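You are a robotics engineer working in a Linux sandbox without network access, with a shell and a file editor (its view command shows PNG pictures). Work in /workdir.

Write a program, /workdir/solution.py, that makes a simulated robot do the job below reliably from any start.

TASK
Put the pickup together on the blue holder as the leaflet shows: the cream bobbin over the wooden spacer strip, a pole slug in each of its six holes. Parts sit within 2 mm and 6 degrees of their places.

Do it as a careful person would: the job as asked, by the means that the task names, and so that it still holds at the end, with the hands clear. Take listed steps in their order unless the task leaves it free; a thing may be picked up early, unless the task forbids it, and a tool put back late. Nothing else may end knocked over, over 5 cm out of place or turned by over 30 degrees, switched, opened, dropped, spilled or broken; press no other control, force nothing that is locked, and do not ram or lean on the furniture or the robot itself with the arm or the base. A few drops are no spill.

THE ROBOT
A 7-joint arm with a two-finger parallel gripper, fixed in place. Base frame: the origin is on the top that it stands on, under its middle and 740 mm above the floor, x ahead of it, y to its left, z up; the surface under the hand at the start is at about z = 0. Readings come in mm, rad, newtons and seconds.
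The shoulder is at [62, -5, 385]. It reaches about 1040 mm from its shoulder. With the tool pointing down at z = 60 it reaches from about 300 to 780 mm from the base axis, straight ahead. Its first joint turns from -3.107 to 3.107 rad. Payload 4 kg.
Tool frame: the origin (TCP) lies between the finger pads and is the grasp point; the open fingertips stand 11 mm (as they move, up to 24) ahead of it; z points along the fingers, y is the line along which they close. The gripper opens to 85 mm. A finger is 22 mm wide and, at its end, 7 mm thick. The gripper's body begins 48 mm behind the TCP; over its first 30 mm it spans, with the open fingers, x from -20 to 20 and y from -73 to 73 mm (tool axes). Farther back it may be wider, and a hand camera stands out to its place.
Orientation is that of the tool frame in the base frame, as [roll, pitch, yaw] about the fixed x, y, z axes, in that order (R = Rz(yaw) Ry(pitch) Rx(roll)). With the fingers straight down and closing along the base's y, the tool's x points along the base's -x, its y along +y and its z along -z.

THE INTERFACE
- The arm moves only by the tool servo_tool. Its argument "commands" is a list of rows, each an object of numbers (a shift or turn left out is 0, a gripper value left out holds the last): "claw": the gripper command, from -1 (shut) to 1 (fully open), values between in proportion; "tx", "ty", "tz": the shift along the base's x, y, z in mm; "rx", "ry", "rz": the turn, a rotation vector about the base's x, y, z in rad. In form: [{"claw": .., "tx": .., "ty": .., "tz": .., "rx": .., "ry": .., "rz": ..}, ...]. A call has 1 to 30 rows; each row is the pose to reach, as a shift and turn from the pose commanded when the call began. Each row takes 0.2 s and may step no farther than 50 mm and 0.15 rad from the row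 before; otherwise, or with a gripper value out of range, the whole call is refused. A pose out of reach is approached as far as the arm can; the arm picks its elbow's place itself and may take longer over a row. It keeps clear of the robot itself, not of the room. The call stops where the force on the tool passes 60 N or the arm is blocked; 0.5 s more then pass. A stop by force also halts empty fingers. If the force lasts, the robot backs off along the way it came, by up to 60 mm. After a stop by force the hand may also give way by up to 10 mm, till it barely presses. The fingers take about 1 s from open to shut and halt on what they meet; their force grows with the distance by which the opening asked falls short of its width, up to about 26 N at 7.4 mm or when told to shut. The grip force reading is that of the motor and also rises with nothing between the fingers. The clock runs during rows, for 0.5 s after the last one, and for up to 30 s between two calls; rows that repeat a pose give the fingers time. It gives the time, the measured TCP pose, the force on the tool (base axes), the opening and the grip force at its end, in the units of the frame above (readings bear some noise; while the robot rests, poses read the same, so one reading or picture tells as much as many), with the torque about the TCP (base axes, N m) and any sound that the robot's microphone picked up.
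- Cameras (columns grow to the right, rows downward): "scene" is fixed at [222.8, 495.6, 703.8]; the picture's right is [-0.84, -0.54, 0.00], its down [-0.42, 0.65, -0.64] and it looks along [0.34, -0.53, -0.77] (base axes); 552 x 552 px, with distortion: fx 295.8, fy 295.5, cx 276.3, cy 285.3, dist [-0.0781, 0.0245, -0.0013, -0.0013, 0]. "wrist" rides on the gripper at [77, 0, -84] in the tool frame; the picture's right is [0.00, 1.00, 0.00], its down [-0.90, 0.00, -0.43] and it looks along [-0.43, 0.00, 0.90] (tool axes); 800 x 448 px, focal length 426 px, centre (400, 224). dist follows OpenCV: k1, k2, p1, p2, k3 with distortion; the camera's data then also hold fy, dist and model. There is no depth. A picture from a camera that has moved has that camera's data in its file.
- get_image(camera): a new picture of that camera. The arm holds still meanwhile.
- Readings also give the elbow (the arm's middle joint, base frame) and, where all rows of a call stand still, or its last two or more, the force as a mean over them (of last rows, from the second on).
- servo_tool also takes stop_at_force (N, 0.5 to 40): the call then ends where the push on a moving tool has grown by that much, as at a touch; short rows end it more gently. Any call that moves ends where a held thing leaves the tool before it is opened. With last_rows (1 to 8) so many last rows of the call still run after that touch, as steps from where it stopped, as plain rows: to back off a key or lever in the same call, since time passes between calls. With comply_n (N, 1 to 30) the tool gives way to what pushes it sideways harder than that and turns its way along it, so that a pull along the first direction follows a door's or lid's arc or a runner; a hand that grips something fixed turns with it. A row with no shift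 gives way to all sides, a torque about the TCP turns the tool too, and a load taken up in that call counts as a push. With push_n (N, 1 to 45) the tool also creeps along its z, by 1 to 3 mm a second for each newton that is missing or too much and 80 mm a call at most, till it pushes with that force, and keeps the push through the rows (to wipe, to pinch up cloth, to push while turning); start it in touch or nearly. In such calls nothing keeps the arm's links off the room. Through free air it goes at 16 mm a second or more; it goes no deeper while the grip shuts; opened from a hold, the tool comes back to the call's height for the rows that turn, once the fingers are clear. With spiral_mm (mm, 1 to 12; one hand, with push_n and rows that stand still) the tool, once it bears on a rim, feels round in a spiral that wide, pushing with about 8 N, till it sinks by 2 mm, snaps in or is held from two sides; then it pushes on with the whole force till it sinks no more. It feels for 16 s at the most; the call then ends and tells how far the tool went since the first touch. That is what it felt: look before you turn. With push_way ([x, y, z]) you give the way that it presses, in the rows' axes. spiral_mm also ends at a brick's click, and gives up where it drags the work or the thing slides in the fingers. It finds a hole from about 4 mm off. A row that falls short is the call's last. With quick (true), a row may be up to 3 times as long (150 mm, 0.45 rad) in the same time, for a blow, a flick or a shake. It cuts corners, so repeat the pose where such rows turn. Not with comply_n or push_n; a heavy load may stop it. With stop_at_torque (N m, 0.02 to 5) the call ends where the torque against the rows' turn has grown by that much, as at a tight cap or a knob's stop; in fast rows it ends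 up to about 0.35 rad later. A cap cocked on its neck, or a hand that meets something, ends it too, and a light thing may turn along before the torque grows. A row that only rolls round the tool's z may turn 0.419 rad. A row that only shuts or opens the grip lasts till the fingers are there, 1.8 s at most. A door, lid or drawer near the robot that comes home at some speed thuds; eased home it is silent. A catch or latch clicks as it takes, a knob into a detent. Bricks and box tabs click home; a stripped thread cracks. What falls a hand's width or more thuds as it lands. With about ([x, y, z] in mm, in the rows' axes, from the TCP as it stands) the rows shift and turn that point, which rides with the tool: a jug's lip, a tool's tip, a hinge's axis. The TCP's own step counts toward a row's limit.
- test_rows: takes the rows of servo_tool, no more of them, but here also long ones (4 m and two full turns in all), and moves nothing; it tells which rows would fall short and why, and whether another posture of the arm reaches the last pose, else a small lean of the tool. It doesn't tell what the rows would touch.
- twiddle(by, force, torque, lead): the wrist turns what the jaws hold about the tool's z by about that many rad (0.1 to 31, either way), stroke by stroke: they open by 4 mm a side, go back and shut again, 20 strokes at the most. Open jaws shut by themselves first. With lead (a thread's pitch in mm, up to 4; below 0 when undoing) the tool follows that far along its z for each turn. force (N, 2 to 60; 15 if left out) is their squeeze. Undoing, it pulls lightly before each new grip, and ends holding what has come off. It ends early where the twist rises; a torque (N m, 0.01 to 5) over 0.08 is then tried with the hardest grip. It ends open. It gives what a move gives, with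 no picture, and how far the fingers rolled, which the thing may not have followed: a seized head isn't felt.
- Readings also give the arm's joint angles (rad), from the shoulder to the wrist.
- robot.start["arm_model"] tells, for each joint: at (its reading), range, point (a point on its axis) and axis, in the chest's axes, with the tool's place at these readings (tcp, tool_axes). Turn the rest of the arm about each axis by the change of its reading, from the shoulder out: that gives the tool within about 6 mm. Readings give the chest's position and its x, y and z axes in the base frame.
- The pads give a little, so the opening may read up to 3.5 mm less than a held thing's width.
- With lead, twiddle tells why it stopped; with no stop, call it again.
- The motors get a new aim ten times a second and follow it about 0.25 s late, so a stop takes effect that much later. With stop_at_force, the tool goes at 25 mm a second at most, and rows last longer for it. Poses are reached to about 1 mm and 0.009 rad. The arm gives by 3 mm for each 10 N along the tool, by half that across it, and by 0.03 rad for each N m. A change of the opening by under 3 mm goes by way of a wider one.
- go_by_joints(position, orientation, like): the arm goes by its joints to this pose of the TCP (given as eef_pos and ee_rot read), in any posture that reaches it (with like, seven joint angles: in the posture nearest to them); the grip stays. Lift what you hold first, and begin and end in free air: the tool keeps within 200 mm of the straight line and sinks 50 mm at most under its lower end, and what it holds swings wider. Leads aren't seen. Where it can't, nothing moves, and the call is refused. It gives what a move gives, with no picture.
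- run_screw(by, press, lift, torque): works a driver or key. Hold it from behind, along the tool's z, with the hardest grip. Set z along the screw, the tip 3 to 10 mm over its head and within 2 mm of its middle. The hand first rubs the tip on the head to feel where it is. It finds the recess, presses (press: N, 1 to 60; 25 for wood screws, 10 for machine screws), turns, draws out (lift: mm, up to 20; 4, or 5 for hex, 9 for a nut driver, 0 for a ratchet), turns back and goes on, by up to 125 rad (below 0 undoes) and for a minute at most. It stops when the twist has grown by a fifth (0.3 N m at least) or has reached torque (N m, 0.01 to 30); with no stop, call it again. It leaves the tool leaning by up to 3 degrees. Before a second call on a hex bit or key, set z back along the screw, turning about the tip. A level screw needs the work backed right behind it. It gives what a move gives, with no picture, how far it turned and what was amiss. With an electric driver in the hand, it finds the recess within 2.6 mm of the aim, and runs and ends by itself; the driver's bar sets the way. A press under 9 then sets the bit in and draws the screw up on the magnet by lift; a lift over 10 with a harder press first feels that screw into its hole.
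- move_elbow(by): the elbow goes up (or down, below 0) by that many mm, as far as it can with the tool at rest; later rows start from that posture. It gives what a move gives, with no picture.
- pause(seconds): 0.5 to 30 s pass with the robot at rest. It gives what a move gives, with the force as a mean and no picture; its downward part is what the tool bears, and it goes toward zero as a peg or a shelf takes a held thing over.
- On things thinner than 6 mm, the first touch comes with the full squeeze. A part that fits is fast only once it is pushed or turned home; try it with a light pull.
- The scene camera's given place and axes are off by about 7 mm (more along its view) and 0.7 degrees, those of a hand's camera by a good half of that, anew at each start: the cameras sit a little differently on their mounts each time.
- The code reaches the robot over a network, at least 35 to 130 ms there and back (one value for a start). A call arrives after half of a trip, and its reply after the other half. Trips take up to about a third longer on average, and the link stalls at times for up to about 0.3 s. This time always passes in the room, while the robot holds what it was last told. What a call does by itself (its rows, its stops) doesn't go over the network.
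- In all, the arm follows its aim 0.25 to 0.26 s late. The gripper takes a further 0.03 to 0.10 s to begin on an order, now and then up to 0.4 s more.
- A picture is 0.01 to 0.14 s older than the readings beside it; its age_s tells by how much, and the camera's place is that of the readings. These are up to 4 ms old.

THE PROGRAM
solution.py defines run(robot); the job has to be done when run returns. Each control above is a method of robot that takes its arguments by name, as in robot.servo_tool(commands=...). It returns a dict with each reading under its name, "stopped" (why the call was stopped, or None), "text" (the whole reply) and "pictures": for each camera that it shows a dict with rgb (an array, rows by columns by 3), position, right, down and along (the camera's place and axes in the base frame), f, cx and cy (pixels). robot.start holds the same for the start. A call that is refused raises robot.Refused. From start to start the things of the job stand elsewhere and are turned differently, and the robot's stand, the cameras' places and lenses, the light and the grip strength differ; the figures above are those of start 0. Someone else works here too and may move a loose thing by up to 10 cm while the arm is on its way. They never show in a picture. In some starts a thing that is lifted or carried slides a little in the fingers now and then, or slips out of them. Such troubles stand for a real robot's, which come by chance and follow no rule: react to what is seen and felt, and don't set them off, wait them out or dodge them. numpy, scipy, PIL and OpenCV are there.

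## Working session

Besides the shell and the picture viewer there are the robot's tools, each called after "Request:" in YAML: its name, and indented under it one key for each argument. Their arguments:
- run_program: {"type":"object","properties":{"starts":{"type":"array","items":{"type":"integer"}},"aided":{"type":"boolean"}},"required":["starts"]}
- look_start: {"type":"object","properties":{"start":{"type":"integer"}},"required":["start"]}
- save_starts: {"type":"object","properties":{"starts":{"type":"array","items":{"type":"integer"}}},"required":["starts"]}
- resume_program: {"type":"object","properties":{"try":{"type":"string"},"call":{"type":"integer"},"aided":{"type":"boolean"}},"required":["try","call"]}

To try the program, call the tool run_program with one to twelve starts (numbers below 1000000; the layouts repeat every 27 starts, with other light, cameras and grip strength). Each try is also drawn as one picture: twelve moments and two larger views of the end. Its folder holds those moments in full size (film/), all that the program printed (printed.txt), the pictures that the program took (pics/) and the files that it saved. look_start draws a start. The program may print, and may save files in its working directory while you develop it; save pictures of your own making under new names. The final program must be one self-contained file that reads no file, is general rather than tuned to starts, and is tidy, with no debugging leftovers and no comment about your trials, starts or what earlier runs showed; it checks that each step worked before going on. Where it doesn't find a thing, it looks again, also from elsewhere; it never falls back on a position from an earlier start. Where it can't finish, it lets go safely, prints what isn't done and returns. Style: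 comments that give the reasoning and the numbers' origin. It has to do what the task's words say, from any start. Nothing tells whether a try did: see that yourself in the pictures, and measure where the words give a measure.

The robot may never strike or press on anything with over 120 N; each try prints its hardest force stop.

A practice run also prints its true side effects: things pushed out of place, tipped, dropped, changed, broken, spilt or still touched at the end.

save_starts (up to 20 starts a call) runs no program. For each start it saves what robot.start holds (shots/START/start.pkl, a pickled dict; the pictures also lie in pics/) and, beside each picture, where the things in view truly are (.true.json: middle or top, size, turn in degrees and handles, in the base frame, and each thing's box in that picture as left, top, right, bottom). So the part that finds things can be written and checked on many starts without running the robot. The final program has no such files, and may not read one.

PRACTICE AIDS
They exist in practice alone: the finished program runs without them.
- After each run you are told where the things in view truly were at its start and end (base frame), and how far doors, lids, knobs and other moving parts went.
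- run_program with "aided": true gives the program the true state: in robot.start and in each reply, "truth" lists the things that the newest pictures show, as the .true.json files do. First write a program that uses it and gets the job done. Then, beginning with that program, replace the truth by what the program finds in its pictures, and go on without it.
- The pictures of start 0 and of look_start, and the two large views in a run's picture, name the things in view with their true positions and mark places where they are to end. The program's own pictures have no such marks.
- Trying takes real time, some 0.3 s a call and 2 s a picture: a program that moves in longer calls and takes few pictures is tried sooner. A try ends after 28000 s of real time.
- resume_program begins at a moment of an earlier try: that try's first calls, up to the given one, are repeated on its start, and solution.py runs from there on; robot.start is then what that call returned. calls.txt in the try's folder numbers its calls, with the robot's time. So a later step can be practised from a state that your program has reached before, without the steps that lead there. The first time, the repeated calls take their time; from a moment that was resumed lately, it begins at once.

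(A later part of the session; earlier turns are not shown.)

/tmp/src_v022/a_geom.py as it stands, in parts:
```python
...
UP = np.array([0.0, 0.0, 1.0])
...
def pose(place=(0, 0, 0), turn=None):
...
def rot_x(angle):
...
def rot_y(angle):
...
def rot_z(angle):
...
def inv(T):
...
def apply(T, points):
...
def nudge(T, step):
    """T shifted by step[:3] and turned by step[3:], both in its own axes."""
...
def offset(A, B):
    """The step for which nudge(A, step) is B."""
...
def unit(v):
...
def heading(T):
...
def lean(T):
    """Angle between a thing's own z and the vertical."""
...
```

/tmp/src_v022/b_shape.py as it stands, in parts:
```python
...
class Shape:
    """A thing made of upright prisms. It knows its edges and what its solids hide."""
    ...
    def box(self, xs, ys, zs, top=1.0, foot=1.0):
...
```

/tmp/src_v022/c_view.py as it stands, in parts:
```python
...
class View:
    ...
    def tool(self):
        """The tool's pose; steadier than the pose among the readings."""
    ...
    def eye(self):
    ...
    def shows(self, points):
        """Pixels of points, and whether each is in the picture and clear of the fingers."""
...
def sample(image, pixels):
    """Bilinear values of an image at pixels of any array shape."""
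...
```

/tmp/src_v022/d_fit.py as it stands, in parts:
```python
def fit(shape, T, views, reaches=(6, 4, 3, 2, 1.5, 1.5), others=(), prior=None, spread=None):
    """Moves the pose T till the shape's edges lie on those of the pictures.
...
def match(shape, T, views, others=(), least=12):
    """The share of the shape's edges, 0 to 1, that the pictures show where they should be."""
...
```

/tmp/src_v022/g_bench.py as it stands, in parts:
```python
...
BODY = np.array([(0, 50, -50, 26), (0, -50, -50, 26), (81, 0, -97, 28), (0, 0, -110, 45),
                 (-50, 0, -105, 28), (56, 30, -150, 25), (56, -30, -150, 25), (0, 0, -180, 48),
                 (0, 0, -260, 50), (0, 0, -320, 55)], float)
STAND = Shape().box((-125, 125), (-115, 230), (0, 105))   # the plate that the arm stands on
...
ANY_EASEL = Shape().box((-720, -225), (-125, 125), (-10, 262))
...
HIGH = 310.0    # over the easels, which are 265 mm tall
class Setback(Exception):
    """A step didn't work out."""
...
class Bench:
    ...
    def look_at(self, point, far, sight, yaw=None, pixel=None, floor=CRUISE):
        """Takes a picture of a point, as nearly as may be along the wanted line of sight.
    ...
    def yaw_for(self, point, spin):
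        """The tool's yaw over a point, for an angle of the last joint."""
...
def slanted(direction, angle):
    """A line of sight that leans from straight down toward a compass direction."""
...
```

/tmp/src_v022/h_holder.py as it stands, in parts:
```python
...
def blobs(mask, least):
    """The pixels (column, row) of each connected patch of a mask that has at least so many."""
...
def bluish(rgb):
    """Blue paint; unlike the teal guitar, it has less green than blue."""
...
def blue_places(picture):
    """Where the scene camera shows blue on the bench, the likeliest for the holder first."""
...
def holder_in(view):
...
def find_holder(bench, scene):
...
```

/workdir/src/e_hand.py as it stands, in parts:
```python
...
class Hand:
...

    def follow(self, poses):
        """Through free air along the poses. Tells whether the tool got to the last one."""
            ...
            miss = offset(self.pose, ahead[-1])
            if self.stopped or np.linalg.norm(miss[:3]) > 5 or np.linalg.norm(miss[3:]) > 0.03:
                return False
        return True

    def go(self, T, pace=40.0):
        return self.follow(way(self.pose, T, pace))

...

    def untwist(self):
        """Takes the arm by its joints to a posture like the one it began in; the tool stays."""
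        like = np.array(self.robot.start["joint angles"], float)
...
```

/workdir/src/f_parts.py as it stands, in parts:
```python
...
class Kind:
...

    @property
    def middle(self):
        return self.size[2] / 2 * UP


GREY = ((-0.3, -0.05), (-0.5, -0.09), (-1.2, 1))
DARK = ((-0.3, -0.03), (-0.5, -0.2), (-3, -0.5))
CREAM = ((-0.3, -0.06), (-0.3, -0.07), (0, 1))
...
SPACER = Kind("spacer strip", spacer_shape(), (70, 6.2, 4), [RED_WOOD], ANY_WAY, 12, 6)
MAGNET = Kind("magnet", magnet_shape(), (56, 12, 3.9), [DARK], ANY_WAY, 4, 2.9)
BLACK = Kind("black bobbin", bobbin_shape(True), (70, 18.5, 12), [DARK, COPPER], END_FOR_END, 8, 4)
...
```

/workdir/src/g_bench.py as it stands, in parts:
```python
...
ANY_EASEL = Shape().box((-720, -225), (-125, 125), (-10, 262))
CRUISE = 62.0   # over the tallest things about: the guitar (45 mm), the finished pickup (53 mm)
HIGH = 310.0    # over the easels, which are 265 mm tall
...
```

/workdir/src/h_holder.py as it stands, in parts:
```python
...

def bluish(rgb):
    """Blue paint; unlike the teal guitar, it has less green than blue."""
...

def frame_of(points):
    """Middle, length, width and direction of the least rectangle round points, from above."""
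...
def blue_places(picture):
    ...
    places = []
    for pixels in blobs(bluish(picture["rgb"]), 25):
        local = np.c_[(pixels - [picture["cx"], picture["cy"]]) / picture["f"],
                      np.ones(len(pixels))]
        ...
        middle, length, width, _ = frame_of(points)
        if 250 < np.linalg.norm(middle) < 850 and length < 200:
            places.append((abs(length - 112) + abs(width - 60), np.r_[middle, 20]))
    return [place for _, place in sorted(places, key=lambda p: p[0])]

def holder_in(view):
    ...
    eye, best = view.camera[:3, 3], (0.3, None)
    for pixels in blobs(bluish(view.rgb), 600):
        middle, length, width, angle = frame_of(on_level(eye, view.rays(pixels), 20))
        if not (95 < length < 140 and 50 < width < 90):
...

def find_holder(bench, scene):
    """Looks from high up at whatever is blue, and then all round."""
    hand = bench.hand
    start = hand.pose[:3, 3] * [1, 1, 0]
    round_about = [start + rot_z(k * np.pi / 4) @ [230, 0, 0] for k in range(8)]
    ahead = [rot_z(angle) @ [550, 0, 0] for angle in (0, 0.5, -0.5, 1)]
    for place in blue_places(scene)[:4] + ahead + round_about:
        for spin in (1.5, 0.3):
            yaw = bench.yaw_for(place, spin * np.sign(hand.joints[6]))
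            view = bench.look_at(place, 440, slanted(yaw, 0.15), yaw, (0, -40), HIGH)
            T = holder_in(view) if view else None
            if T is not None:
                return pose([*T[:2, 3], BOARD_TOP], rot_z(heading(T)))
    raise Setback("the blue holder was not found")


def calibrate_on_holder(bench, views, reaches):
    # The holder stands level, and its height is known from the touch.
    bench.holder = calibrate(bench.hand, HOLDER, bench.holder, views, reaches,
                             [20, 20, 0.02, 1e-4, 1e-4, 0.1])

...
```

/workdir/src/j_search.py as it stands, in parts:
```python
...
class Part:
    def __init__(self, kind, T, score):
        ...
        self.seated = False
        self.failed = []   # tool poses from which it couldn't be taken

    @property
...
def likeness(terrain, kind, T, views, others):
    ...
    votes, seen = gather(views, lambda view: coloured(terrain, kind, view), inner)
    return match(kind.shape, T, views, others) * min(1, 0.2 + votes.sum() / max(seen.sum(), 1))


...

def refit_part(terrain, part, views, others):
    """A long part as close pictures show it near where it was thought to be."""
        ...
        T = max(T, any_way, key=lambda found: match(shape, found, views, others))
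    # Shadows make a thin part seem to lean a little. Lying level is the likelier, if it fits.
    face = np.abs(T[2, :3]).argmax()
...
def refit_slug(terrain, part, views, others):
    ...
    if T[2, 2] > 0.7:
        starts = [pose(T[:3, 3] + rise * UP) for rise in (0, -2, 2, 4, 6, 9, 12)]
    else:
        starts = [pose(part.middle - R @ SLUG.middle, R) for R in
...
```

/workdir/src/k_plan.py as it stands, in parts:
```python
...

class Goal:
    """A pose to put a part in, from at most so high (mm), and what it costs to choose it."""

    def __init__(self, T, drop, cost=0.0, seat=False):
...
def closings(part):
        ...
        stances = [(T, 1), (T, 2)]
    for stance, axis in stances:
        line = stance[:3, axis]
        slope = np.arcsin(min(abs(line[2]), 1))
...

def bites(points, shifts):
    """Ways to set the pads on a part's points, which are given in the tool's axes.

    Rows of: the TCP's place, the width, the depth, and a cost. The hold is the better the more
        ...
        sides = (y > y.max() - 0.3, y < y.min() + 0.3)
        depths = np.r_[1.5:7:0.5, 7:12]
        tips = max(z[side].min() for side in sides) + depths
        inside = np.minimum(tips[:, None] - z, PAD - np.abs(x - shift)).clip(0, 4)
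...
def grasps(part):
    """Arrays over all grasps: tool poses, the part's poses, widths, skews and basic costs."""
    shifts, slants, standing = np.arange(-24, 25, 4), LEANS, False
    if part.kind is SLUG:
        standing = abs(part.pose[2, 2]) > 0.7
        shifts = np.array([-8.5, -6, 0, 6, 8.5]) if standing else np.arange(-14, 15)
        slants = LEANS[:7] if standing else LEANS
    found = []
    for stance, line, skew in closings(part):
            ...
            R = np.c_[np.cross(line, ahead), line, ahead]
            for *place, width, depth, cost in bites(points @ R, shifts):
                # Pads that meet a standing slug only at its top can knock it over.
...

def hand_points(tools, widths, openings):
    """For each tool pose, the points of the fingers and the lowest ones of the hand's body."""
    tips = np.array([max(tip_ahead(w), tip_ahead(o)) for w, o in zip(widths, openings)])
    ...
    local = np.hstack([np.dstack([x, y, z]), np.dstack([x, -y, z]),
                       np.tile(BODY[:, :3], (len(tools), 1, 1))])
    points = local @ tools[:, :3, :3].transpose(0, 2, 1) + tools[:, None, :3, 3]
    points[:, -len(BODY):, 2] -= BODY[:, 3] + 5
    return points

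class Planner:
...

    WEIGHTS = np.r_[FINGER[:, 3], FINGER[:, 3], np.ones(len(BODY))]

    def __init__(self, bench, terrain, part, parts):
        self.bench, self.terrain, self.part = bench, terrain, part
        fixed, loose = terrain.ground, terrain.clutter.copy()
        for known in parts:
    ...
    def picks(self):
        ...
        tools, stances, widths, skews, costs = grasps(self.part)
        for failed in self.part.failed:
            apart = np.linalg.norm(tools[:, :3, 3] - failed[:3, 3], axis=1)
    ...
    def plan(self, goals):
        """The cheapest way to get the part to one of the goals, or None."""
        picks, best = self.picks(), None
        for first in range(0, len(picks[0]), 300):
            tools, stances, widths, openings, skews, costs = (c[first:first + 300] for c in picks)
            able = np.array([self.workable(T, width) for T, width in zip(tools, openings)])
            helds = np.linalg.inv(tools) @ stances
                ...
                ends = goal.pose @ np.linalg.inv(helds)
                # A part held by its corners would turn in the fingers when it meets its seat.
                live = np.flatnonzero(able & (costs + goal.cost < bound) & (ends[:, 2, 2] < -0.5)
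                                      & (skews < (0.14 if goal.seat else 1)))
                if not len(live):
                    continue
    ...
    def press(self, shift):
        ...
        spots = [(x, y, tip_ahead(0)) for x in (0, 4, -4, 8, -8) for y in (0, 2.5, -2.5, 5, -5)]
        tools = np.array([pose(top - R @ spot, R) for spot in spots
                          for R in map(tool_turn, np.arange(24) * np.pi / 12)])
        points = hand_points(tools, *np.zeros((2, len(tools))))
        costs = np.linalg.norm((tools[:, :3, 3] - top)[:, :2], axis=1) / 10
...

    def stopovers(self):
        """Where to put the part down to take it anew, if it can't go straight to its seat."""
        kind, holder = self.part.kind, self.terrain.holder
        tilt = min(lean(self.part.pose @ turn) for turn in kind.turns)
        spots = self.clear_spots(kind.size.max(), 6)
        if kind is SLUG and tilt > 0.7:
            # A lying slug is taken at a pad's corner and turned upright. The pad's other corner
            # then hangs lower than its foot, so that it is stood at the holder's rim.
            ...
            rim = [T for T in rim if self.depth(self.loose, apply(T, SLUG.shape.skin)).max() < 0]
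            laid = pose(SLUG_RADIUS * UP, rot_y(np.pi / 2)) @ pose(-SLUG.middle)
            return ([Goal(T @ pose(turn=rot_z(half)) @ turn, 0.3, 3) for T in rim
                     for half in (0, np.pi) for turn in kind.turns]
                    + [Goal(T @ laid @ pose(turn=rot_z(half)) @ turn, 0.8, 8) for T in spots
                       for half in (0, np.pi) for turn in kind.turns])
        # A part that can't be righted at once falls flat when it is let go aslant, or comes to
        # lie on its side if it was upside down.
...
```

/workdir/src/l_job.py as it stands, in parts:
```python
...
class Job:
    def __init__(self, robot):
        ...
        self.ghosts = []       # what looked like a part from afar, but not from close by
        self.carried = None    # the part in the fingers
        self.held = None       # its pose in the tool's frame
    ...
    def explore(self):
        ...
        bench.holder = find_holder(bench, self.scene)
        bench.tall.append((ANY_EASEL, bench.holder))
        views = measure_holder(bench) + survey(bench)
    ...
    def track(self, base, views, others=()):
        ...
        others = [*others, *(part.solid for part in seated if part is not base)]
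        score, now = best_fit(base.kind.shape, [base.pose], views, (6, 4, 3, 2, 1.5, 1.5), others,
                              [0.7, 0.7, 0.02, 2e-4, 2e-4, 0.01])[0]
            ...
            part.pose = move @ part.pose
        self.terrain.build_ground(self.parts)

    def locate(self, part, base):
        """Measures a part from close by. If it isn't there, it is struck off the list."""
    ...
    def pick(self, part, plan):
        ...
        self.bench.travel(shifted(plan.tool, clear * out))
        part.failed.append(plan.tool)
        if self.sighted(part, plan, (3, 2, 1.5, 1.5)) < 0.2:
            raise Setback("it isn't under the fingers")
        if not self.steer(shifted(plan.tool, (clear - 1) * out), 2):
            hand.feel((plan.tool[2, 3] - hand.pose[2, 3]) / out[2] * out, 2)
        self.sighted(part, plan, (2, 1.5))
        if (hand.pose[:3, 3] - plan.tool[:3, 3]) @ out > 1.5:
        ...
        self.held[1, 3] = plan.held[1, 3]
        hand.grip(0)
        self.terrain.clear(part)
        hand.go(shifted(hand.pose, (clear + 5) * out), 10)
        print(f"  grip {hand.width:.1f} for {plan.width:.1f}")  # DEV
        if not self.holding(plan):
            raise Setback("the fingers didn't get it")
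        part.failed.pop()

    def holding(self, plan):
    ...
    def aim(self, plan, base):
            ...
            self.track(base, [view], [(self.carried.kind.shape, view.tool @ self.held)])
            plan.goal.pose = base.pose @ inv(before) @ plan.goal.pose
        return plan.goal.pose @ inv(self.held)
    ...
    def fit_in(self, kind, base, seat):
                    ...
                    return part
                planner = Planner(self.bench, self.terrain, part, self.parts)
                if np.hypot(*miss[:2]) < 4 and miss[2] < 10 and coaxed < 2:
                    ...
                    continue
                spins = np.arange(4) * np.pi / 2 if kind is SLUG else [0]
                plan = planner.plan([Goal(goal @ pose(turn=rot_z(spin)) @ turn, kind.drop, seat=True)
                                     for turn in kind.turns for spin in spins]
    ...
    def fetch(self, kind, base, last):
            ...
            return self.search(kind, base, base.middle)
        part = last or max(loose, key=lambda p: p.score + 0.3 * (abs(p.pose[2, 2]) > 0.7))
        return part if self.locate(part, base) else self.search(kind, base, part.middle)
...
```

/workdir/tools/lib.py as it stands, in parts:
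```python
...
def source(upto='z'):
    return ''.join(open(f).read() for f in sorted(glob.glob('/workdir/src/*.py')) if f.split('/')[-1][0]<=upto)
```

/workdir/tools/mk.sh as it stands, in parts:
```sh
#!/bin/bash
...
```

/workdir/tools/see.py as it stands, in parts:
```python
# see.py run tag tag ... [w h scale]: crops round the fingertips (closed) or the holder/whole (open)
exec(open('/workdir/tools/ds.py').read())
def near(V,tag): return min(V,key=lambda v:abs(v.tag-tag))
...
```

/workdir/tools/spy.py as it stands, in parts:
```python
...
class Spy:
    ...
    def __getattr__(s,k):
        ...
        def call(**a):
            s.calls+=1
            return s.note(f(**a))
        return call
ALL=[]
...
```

View /workdir/pics/m.png

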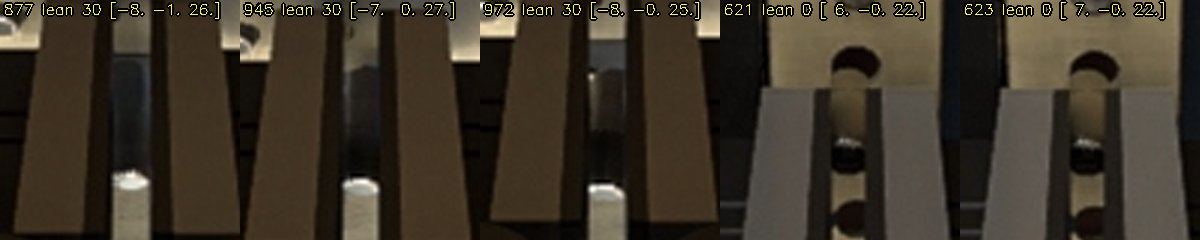

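```bash
cd /workdir; rm -rf /tmp/src_v024; cp -r src /tmp/src_v024; cat > tools/ed.py <<'E'
import glob
def sub(old,new,count=1):
    hits=[f for f in glob.glob('/workdir/src/*.py')+['/workdir/tools/spy.py','/workdir/tools/dev_run.py'] if old in open(f).read()]
    assert len(hits)==1,(len(hits),old)
    s=open(hits[0]).read(); assert s.count(old)==count,(s.count(old),old)
    open(hits[0],'w').write(s.replace(old,new))
def between(a,b,new):
    hits=[f for f in glob.glob('/workdir/src/*.py') if a in open(f).read()]
    assert len(hits)==1,(len(hits),a)
    s=open(hits[0]).read(); assert s.count(a)==1,a
    i=s.index(a); j=s.index(b,i) if b else len(s)
    open(hits[0],'w').write(s[:i]+new+s[j:])
E
cat > /tmp/e1.py <<'E'
import sys; sys.path.insert(0,'/workdir/tools')
from ed import *
# 1 track
between('        score, now = best_fit(base.kind.shape, [base.pose]','        self.terrain.build_ground(self.parts)\n\n    def locate','''        shape, spread = base.kind.shape, [0.7, 0.7, 0.02, 2e-4, 2e-4, 0.01]
        score, now = best_fit(shape, [base.pose], views, (6, 4, 3, 2, 1.5, 1.5), others, spread)[0]
        if score < 0.5:
            starts = [now] + [base.pose @ pose([x, y, 0]) for x in (-1, 0, 1) for y in (-1, 0, 1)]
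            score, now = best_fit(shape, starts, views, (3, 2, 1.5, 1.5), others, spread)[0]
        print(f"  base {score:.2f}", f6(offset(base.pose, now)))  # DEV
        if score < 0.2:
            raise Setback(f"the {base.kind.name} isn't seen where it was")
        before = base.pose
        for part in {base, *seated}:
            part.pose = nudge(now, offset(before, part.pose))
''')
sub('plan.goal.pose = base.pose @ inv(before) @ plan.goal.pose','plan.goal.pose = nudge(base.pose, offset(before, plan.goal.pose))')
# 2 bites
sub('def bites(points, shifts):','def bites(points, shifts, least):')
sub('        depths = np.r_[1.5:7:0.5, 7:12]\n','        depths = np.r_[least:7:0.5, 7:12]\n')
sub('bites(points @ R, shifts):','bites(points @ R, shifts, least):')
sub('''    shifts, slants, standing = np.arange(-24, 25, 4), LEANS, False
''','''    # The pads lose a flat side that they overlap by 2 mm, and hold it at 3 mm.
    shifts, slants, least, standing = np.arange(-24, 25, 4), LEANS, 3, False
''')
sub('''        slants = LEANS[:7] if standing else LEANS
''','''        slants, least = (LEANS[:7], 3) if standing else (LEANS, 1.5)
''')
sub('ANY_WAY, 4, 2.9)','ANY_WAY, 4, 4.4)')
# 3 reach
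between('    for stance, axis in stances:\n        line = stance','\n\ndef bites','''    # Near the end of the arm's reach, the tool has to lean away from the robot.
    outward = unit((part.middle - SHOULDER) * [1, 1, 0])
    far = not reachable(pose(part.middle + 25 * UP, POINT_DOWN), 25)
    for stance, axis in stances:
        normal = stance[:3, axis]
        level, slope = unit(normal * [1, 1, 0]), np.arcsin(min(abs(normal[2]), 1))
        lines = [normal] * bool(0.035 < slope < 0.8) + [level] * bool(slope < 0.9)
        if far and slope < 0.9 and abs(level @ outward) > 0.4 and len(stances) < 4:
            lines += [unit(level + rise * np.sign(level @ outward) * UP) for rise in (0.13, 0.22)]
        for line in lines:
            yield stance, line, np.arccos(min(abs(line @ normal), 1))
''')
sub('''                # A part held by its corners would turn in the fingers when it meets its seat.
                live = np.flatnonzero(able & (costs + goal.cost < bound) & (ends[:, 2, 2] < -0.5)
                                      & (skews < (0.14 if goal.seat else 1)))
''','''                live = np.flatnonzero(able & (costs + goal.cost < bound) & (ends[:, 2, 2] < -0.5)
                                      & (skews < (askew if goal.seat else 1)))
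''')
sub('''        picks, best = self.picks(), None
''','''        picks, best = self.picks(), None
        # A part held by its corners turns in the fingers; the baseplate's thin edges don't.
        askew = 0.15 if self.part.kind is BASEPLATE else 0.06
''')
# 4 press
sub('''        tools = np.array([pose(top - R @ spot, R) for spot in spots
                          for R in map(tool_turn, np.arange(24) * np.pi / 12)])
''','''        far = not reachable(pose(top + 25 * UP, POINT_DOWN), 25)
        tilt = 0.2 * far * np.cross(unit((top - SHOULDER) * [1, 1, 0]), UP)[:2]
        turns = [tool_turn(k * np.pi / 12, tilt) for k in range(24)]
        tools = np.array([pose(top - R @ spot, R) for spot in spots for R in turns])
''')
# 5 sunk
sub('''    return match(kind.shape, T, views, others) * min(1, 0.2 + votes.sum() / max(seen.sum(), 1))
''','''    # Nothing lies under the bench's top.
    sunk = within(apply(T, kind.shape.skin)[:, 2].min(), terrain.ground.min() - 2.5, np.inf, 3)
    return (match(kind.shape, T, views, others) * sunk
            * min(1, 0.2 + votes.sum() / max(seen.sum(), 1)))
''')
# 6 face
sub('''def refit_part(terrain, part, views, others):''','''def screws_seen(T, views):
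    """Whether the black bobbin's screw heads are on the face where its pose T has them.

    Both faces have the same outline, but the heads are over twice as bright as the flange.
    """
    votes = 0
    for view in views:
        facing = unit(apply(inv(T), view.eye) - BLACK.middle)[2]
        z = 12.7 if facing > 0 else -0.7
        heads, flange = (view.shows(apply(T, [(x, y, z) for x in HOLE_XS for y in ys]))
                         for ys in ((-1.2, 1.2), (-6.5, 6.5)))
        if abs(facing) > 0.25 and min(heads[1].sum(), flange[1].sum()) > 5:
            heads, flange = (np.median(sample(view.image, pixels[shown])) + 0.03
                             for pixels, shown in (heads, flange))
            votes += facing * np.clip(np.log(heads / flange) - 0.25, -0.25, 0.5)
    return votes >= 0


def refit_part(terrain, part, views, others):''')
sub('''    # Shadows make a thin part seem to lean a little.''','''    if kind is BLACK and not screws_seen(T, views):
        T = fit(shape, T @ WHITE.turns[2], views, (4, 3, 2, 1.5, 1.5), others)
    # Shadows make a thin part seem to lean a little.''')
# 12 slug rises
sub('''        starts = [pose(T[:3, 3] + rise * UP) for rise in (0, -2, 2, 4, 6, 9, 12)]
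''','''        # One that was put in a hole may have stuck on its way down.
        gap = terrain.gap_under(SLUG.shape, T)
        starts = [pose(T[:3, 3] + rise * UP)
                  for rise in ((0, 2, 4, 6, 9, 12) if gap < -5 else (-gap,) if gap < 4 else (0, -gap))]
''')
# 7 holder
between('def bluish(rgb):','def frame_of','''def bluish(rgb, glare=False):
    """Blue paint; unlike the teal guitar, it has less green than blue. Glare bleaches it to grey,
    while wood keeps under 0.8 of blue to its red."""
    red, green, blue = np.moveaxis(cv2.blur(rgb.astype(np.float32), (3, 3)) + 5, 2, 0)
    if glare:
        return (blue > 0.92 * red) & (blue > 0.96 * green)
    return (blue > 1.12 * red) & (blue > 1.04 * green)


''')
sub('''    for pixels in blobs(bluish(picture["rgb"]), 25):
''','''    for pixels in (*blobs(bluish(picture["rgb"]), 60), *blobs(bluish(picture["rgb"], True), 60)):
''')
sub('''        if 250 < np.linalg.norm(middle) < 850 and length < 200:
            places.append((abs(length - 112) + abs(width - 60), np.r_[middle, 20]))
''','''        new = all(np.linalg.norm(middle - place[:2]) > 60 for _, place in places)
        if new and 350 < np.linalg.norm(middle) < 720 and 60 < length < 150 and 35 < width < 95:
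            places.append((abs(length - 112) + abs(width - 60), np.r_[middle, 20]))
''')
sub('''    for pixels in blobs(bluish(view.rgb), 600):
''','''    for pixels in (*blobs(bluish(view.rgb), 600), *blobs(bluish(view.rgb, True), 600)):
''')
between('def find_holder(bench, scene):','def calibrate_on_holder','''def find_holder(bench, scene):
    """Looks from high up at whatever is blue, and round the place where the hand began.

    The walls aren't known yet, so that the hand goes nowhere else. Turning the camera over a
    place shows all within 400 mm of it.
    """
    hand = bench.hand
    places = blue_places(scene)[:2] + [hand.pose[:3, 3] * [1, 1, 0]]
    for spins in ((1.5, 0.3), (-0.9, -2.1, 2.4)):
        for place in places:
            for spin in spins:
                yaw = bench.yaw_for(place, spin * np.sign(hand.robot.start["joint angles"][6]))
                view = bench.look_at(place, 440, slanted(yaw, 0.15), yaw, (0, -40), HIGH)
                T = holder_in(view) if view else None
                if T is not None:
                    return pose([*T[:2, 3], BOARD_TOP], rot_z(heading(T)))
    raise Setback("the blue holder was not found")


''')
# 8 elbow
sub('''    def untwist(self):
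        """Takes the arm by its joints''','''    def lift_elbow(self):
        """Left to itself, the elbow drifts sideways and down, to where the leaflets stand."""
        wrist = wrist_of(self.pose)
        far = np.linalg.norm(wrist)
        along = (UPPER_ARM ** 2 - FOREARM ** 2 + far ** 2) / (2 * far)
        most = np.sqrt(max(UPPER_ARM ** 2 - along ** 2, 0)) * np.hypot(*wrist[:2]) / far
        now = self.reply["elbow"][2] - SHOULDER[2] - along * wrist[2] / far
        if now < 0.6 * most - 15:
            print(f"  elbow {now:.0f} of {most:.0f}", self.joints.round(1))  # DEV
            self.read(self.robot.move_elbow(by=float(0.9 * most - now)))

    def untwist(self):
        """Takes the arm by its joints''')
sub('''            if self.stopped or np.linalg.norm(miss[:3]) > 5 or np.linalg.norm(miss[3:]) > 0.03:
                return False
''','''            if self.stopped or np.linalg.norm(miss[:3]) > 5 or np.linalg.norm(miss[3:]) > 0.03:
                return False
            if tend_elbow:
                self.lift_elbow()
''')
sub('def follow(self, poses):','def follow(self, poses, tend_elbow=True):')
sub('return self.follow(way(self.pose, T, pace))','return self.follow(way(self.pose, T, pace), False)')
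# 9 body
sub('''def hand_points(tools, widths, openings):
    """For each tool pose, the points of the fingers and the lowest ones of the hand's body."""''','''def hand_points(tools, widths, openings):
    """For each tool pose, the points of the fingers and of the underside of the hand's body."""''')
sub('''                       np.tile(BODY[:, :3], (len(tools), 1, 1))])
''','''                       np.tile(BELLY[:, :3], (len(tools), 1, 1))])
''')
sub('''    points[:, -len(BODY):, 2] -= BODY[:, 3] + 5
''','''    points[:, -len(BELLY):] += BELLY[:, 3:]
''')
sub('''

class Goal:''','''# Points 4 mm under the spheres round the hand: a sphere's middle, and the way from there.
BELLY = np.array([np.r_[sphere[:3], (sphere[3] + 4) * slanted(k * np.pi / 3, 0.9 * (k < 6))]
                  for sphere in BODY[:8] for k in range(7)])


class Goal:''')
sub('np.ones(len(BODY))]','np.full(len(BELLY), 0.5)]')
# 10 back
sub('''CRUISE = 62.0 ''','''BACK = Shape().box((-900, 900), (520, 1500), (-10, 1500))   # two more easels, and the wall
CRUISE = 62.0 ''')
sub('bench.tall.append((ANY_EASEL, bench.holder))','bench.tall += [(BACK, bench.holder), (ANY_EASEL, bench.holder)]')
# 11 failed
sub("        self.failed = []   # tool poses from which it couldn't be taken\n","")
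sub("        self.carried = None    # the part","        self.failed = []       # tool poses from which a part couldn't be taken\n        self.carried = None    # the part")
sub('part.failed.append(plan.tool)','self.failed.append(plan.tool)',2)
sub('part.failed.pop()','self.failed.pop()')
sub('for failed in self.part.failed:','for failed in self.failed:')
sub('''    def __init__(self, bench, terrain, part, parts):
        self.bench, self.terrain, self.part = bench, terrain, part
''','''    def __init__(self, bench, terrain, part, parts, failed):
        self.bench, self.terrain, self.part, self.failed = bench, terrain, part, failed
''')
sub('Planner(self.bench, self.terrain, part, self.parts)','Planner(self.bench, self.terrain, part, self.parts, self.failed)')
sub('''        hand.grip(0)
        self.terrain.clear(part)
''','''        hand.grip(0)
        print(f"  shut {hand.width:.1f}", hand.reply["wrist_force"])  # DEV
        self.terrain.clear(part)
''')
sub('''        if not self.holding(plan):
            raise Setback("the fingers didn't get it")
''','''        if not self.holding(plan):
            self.carried = part if hand.width > 0.6 else None
            raise Setback("the fingers didn't get it")
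''')
sub('''            return s.note(f(**a))
''','''            g=s.note(f(**a))
            if g.get('stopped') and 'stop_at_force' not in a: print('  STOP',s.calls,k,g['stopped'][:90],np.round(g['eef_pos']))
            if 'elbow' in g and g['elbow'][2]<330: print('  LOW ELBOW',s.calls,k,np.round(g['elbow']))
            return g
''')
E
python3 /tmp/e1.py && tools/mk.sh && cat > /tmp/a.py <<'E'
exec(open('/workdir/tools/see.py').read())
import json
d,h,V=load('runs/024_start12'); H=d['holder']
print([(v.tag,holder_in(v) is not None) for v in V[:9]])
for s in range(27):
    st=pickle.load(open(f'shots/{s}/start.pkl','rb')); print(s,[tuple(q[:2].round().astype(int).tolist()) for q in blue_places(st['pictures']['scene'])],end='; ')
E
python3 /tmp/a.py
```

```text
[(2, False), (4, False), (6, False), (8, False), (10, False), (12, True), (16, False), (31, True), (33, False)]
0 [(616, -63), (406, -168)]; 1 [(469, 385), (405, 165)]; 2 [(470, 394), (405, 178)]; 3 [(517, 388), (449, 170)]; 4 [(465, 99)]; 5 [(473, 398), (409, 184)]; 6 [(470, 397), (408, 184), (690, 129)]; 7 [(471, 382), (407, 165)]; 8 [(456, 405), (385, 193)]; 9 [(617, -48), (415, -153)]; 10 [(518, 382), (447, 168)]; 11 [(467, 393), (398, 174)]; 12 [(469, 390), (405, 168)]; 13 [(486, 388), (417, 171)]; 14 [(619, -56), (426, -168)]; 15 [(484, 390), (-486, 358), (418, 172), (-217, 433)]; 16 [(523, 398), (458, 182)]; 17 [(609, -46), (404, -139)]; 18 [(626, -52), (423, -156)]; 19 [(473, 395), (405, 182)]; 20 [(473, 388), (408, 176)]; 21 [(593, -72), (391, -169)]; 22 [(458, 403), (397, 189)]; 23 [(634, -56), (428, -164)]; 24 [(513, 404), (-183, 431), (447, 193)]; 25 [(454, 407), (388, 196)]; 26 [(606, -41), (411, -144)]; 
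```

```bash
cd /workdir; cat > /tmp/e2.py <<'E'
import sys; sys.path.insert(0,'/workdir/tools')
from ed import *
sub('''        if new and 350 < np.linalg.norm(middle) < 720 and 60 < length < 150 and 35 < width < 95:
''','''        ahead = middle[0] > 200 and np.linalg.norm(middle) < 750
        if new and ahead and 60 < length < 150 and 35 < width < 95:
''')
between('            # A lying slug is taken at a pad','        # A part that can\'t be righted','''            laid = pose(SLUG_RADIUS * UP, rot_y(np.pi / 2)) @ pose(-SLUG.middle)
            return ([Goal(T @ pose(turn=rot_z(k * np.pi / 2)) @ turn, 0.3, 3) for T in self.rims()
                     for k in range(4) for turn in kind.turns]
                    + [Goal(T @ laid @ pose(turn=rot_z(half)) @ turn, 0.8, 8) for T in spots
                       for half in (0, np.pi) for turn in kind.turns])
''')
sub('''    def stopovers(self):''','''    def rims(self):
        """Clear places just inside the board's back and right edges, to stand a slug up on.

        A lying slug is taken at one corner of the leaning pads. Once it is upright, their other
        corner hangs lower than its foot, and needs the step down to the bench.
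        """
        holder, heights = self.terrain.holder, np.maximum(self.fixed, self.loose)
        x, y = np.mgrid[-30:31:2, -30:31:2].reshape(2, -1)
        nearness = np.clip(1 - np.hypot(x, y) / 30, 0, 1) ** 2
        spots = [holder @ pose([*place, 0]) for place in
                 [(x, 84.5) for x in range(-90, 191, 10)] + [(204.5, y) for y in range(20, 71, 10)]]
        chosen = []
        for T in sorted(spots, key=lambda T: abs(offset(holder, T)[0] - 60) / 200 + nearness @ (
                self.depth(heights, apply(T, np.c_[x, y, 0 * x])) > 1)):
            if len(chosen) < 5 and all(np.linalg.norm(offset(T, other)) > 35 for other in chosen):
                chosen.append(T)
        return chosen

    def stopovers(self):''')
sub('''                spins = np.arange(4) * np.pi / 2 if kind is SLUG else [0]
''','''                # A lying slug is stood up first, since its place in the pads' corners is unsure.
                spins = np.arange(4 * (not part.lies)) * np.pi / 2 if kind is SLUG else [0]
''')
sub('''    @property
    def solid(self):''','''    @property
    def lies(self):
        """Whether it is a slug that has fallen over."""
        return self.kind is SLUG and abs(self.pose[2, 2]) < 0.7

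    @property
    def solid(self):''')
sub('''        if not self.steer(shifted(plan.tool, (clear - 1) * out), 2):
            hand.feel((plan.tool[2, 3] - hand.pose[2, 3]) / out[2] * out, 2)
''','''        # To get under the middle of a lying slug, the pads go down till they touch the ground.
        if not self.steer(shifted(plan.tool, (clear - 1) * out), 2):
            hand.feel((plan.tool[2, 3] - 2 * part.lies - hand.pose[2, 3]) / out[2] * out, 2)
''')
sub("p.score + 0.3 * (abs(p.pose[2, 2]) > 0.7))","p.score - 0.3 * p.lies)")
sub('''        if kind is SLUG and tilt > 0.7:
''','''        if self.part.lies:
''')
sub("kind, holder = self.part.kind, self.terrain.holder\n        tilt","kind = self.part.kind\n        tilt")
E
python3 /tmp/e2.py; cat > tools/slug_run.py <<'E'

_grasps=grasps; FORCE=[None]
def grasps(part):
    cols=_grasps(part)
    if FORCE[0] and part.lies:
        L,p=FORCE[0]; tools=cols[0]
        ln=np.degrees(np.arccos(np.clip(-tools[:,2,2],-1,1)))
        cs=np.array([apply(T,[(s*11,0,tip_ahead(4.8)) for s in (1,-1)]) for T in tools]); c=cs[np.arange(len(cs)),cs[:,:,2].argmin(1)]
        pr=7+((part.middle-c)*unit(tools[:,:3,2]*[1,1,0])).sum(1)
        ok=(np.abs(ln-L)<2)&(np.abs(pr-p)<0.7)&(cols[2]<6)
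        cols=[k[ok] for k in cols] if ok.any() else cols
    return cols
def experiment(job,seed):
    job.explore(); holder=Part(HOLDER_KIND,job.bench.holder,1); part=None
    cases=[(45,10),(52,10),(58,10),(52,8.5),(45,11.3),(52,11.3)]; n=seed
    for it in range(16):
        plan=None
        try:
            print(f"== slug call {job.hand.robot.calls} t {job.hand.reply['clock']:.0f}")
            if part is None: part=max([p for p in job.parts if p.kind is SLUG],key=lambda p:p.score+p.lies)
            part=job.fetch(SLUG,holder,part)
            planner=Planner(job.bench,job.terrain,part,job.parts,[])
            if part.lies:
                FORCE[0]=cases[n%len(cases)]; n+=1; print('  CASE',FORCE[0]); goals=planner.stopovers()
            else:
                print('  STANDS')
                goals=[Goal(pose((T@pose([0,0,0]))[:3,3]),8,3) for T in planner.clear_spots(14,4)]
                goals=[Goal(g.pose@pose([0,0,2.4],rot_z(k*np.pi/2+it*0.5)@rot_y(0.5)),8,3) for g in goals for k in range(4)]
            plan=planner.plan(goals)
            if plan is None: print('  no plan'); continue
            print(f"  plan cost {plan.cost:.2f} goal {plan.goal.cost} at",offset(job.bench.holder,plan.goal.pose)[:2].round(),f"w {plan.width:.1f} tip", apply(inv(plan.held), [0, 0, tip_ahead(plan.width)]).round(1), f"lift {plan.lift:.1f} lean {np.degrees(np.arccos(min(1, -plan.tool[2, 2]))):.0f}")
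            stood=not part.lies
            job.pick(part,plan); job.put(plan,holder)
            if stood: job.parts.remove(part)
        except Setback as s:
            print(f'slug: {s}'); job.recover(plan)
_build=Job.build
def build(job):
    import glob
    for k,s in enumerate((21,23,26,4)):
        if np.allclose(pickle.load(open(f'/workdir/shots/{s}/start.pkl','rb'))['eef_pos'],job.hand.robot.start['eef_pos'],atol=1.5): return experiment(job,k*2)
    _build(job)
Job.build=build
E
python3 - <<'E'
import pickle
print({s:pickle.load(open(f'/workdir/shots/{s}/start.pkl','rb'))['eef_pos'] for s in (21,23,26,4)})
E
```

```text
{21: [549.4, 48.2, 250.0], 23: [431.4, -286.5, 314.9], 26: [537.0, -84.4, 304.5], 4: [383.6, 385.5, 315.6]}
```

```bash
cd /workdir; python3 - <<'E'
s=open('tools/slug_run.py').read()
a=s.index("    import glob"); b=s.index("    _build(job)")
s=s[:a]+"""    for k,p in enumerate(([549.4,48.2,250.0],[431.4,-286.5,314.9],[537.0,-84.4,304.5],[383.6,385.5,315.6])):
        if np.allclose(p,job.hand.robot.start['eef_pos'],atol=1.5): return experiment(job,k*2)
"""+s[b:]
open('tools/slug_run.py','w').write(s)
E
tools/mk.sh tools/spy.py tools/dev_run.py tools/slug_run.py; cat > /tmp/b.py <<'E'
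exec(open('/workdir/tools/see.py').read())
class B(Bench):
    def __init__(s,h,H): s.hand=h; s.holder=H; s.tall=[(STAND,np.eye(4)),(BACK,H)]
d,h,V=load('runs/024_start21'); H=d['holder']; S=[v for v in V if v.tag<58 and v.width>80]
b=B(h,H); T=Terrain(H,S); b.tall.append(T.easel())
parts=[]
for k in (BASEPLATE,BLACK,WHITE,SPACER,MAGNET): parts.append(find_part(T,k,S,parts))
parts+=find_slugs(T,S,parts)[:6]
for p in parts:
    if p.lies:
        t=time.time(); pl=Planner(b,T,p,parts,[]); g=pl.stopovers(); print(len(g),time.time()-t); plan=pl.plan(g)
        print(time.time()-t,plan.cost,plan.goal.cost,offset(H,plan.goal.pose),np.degrees(np.arccos(-plan.tool[2,2])),plan.lift,apply(inv(plan.held), [0, 0, tip_ahead(plan.width)]))
d,h,V=load('runs/024_start2'); H=d['holder']; S=[v for v in V if v.tag<58 and v.width>80]; T=Terrain(H,S)
for lo,hi in ((204,211),(320,326),(343,350),(374,381)):
    L=[v for v in V if lo<=v.tag<=hi and v.width>84][-3:]
    t=[t for t in L[0].truth if t['name']=='black bobbin'][0]
    for flip in (0,np.pi):
        R=rot_z(np.radians(t['yaw']))@rot_x(np.radians(t['tilt'])+flip)
        f=refit_part(T,Part(BLACK,pose(np.array(t['centre'])-R@BLACK.middle,R),1),L,[])
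        print(t['tilt'],round(np.degrees(lean(f.pose))),f.pose[:3,2].round(1),round(f.score,2))
E
python3 /tmp/b.py
```

```text
64 0.07642769813537598
2.3724372386932373 7.407750763410287 3 [-80.    84.5    0.     0.     0.    -1.57] 57.99999999997783 0.0 [-7.31  0.    5.49]
0 0 [ 0. -0.  1.] 0.75
0 0 [ 0. -0.  1.] 0.75
180 180 [-0.  0. -1.] 0.67
180 180 [-0.  0. -1.] 0.68
90 90 [ 0. -1.  0.] 0.52
90 90 [ 0. -1.  0.] 0.53
0 0 [-0.  0.  1.] 0.56
0 0 [-0.  0.  1.] 0.54
```

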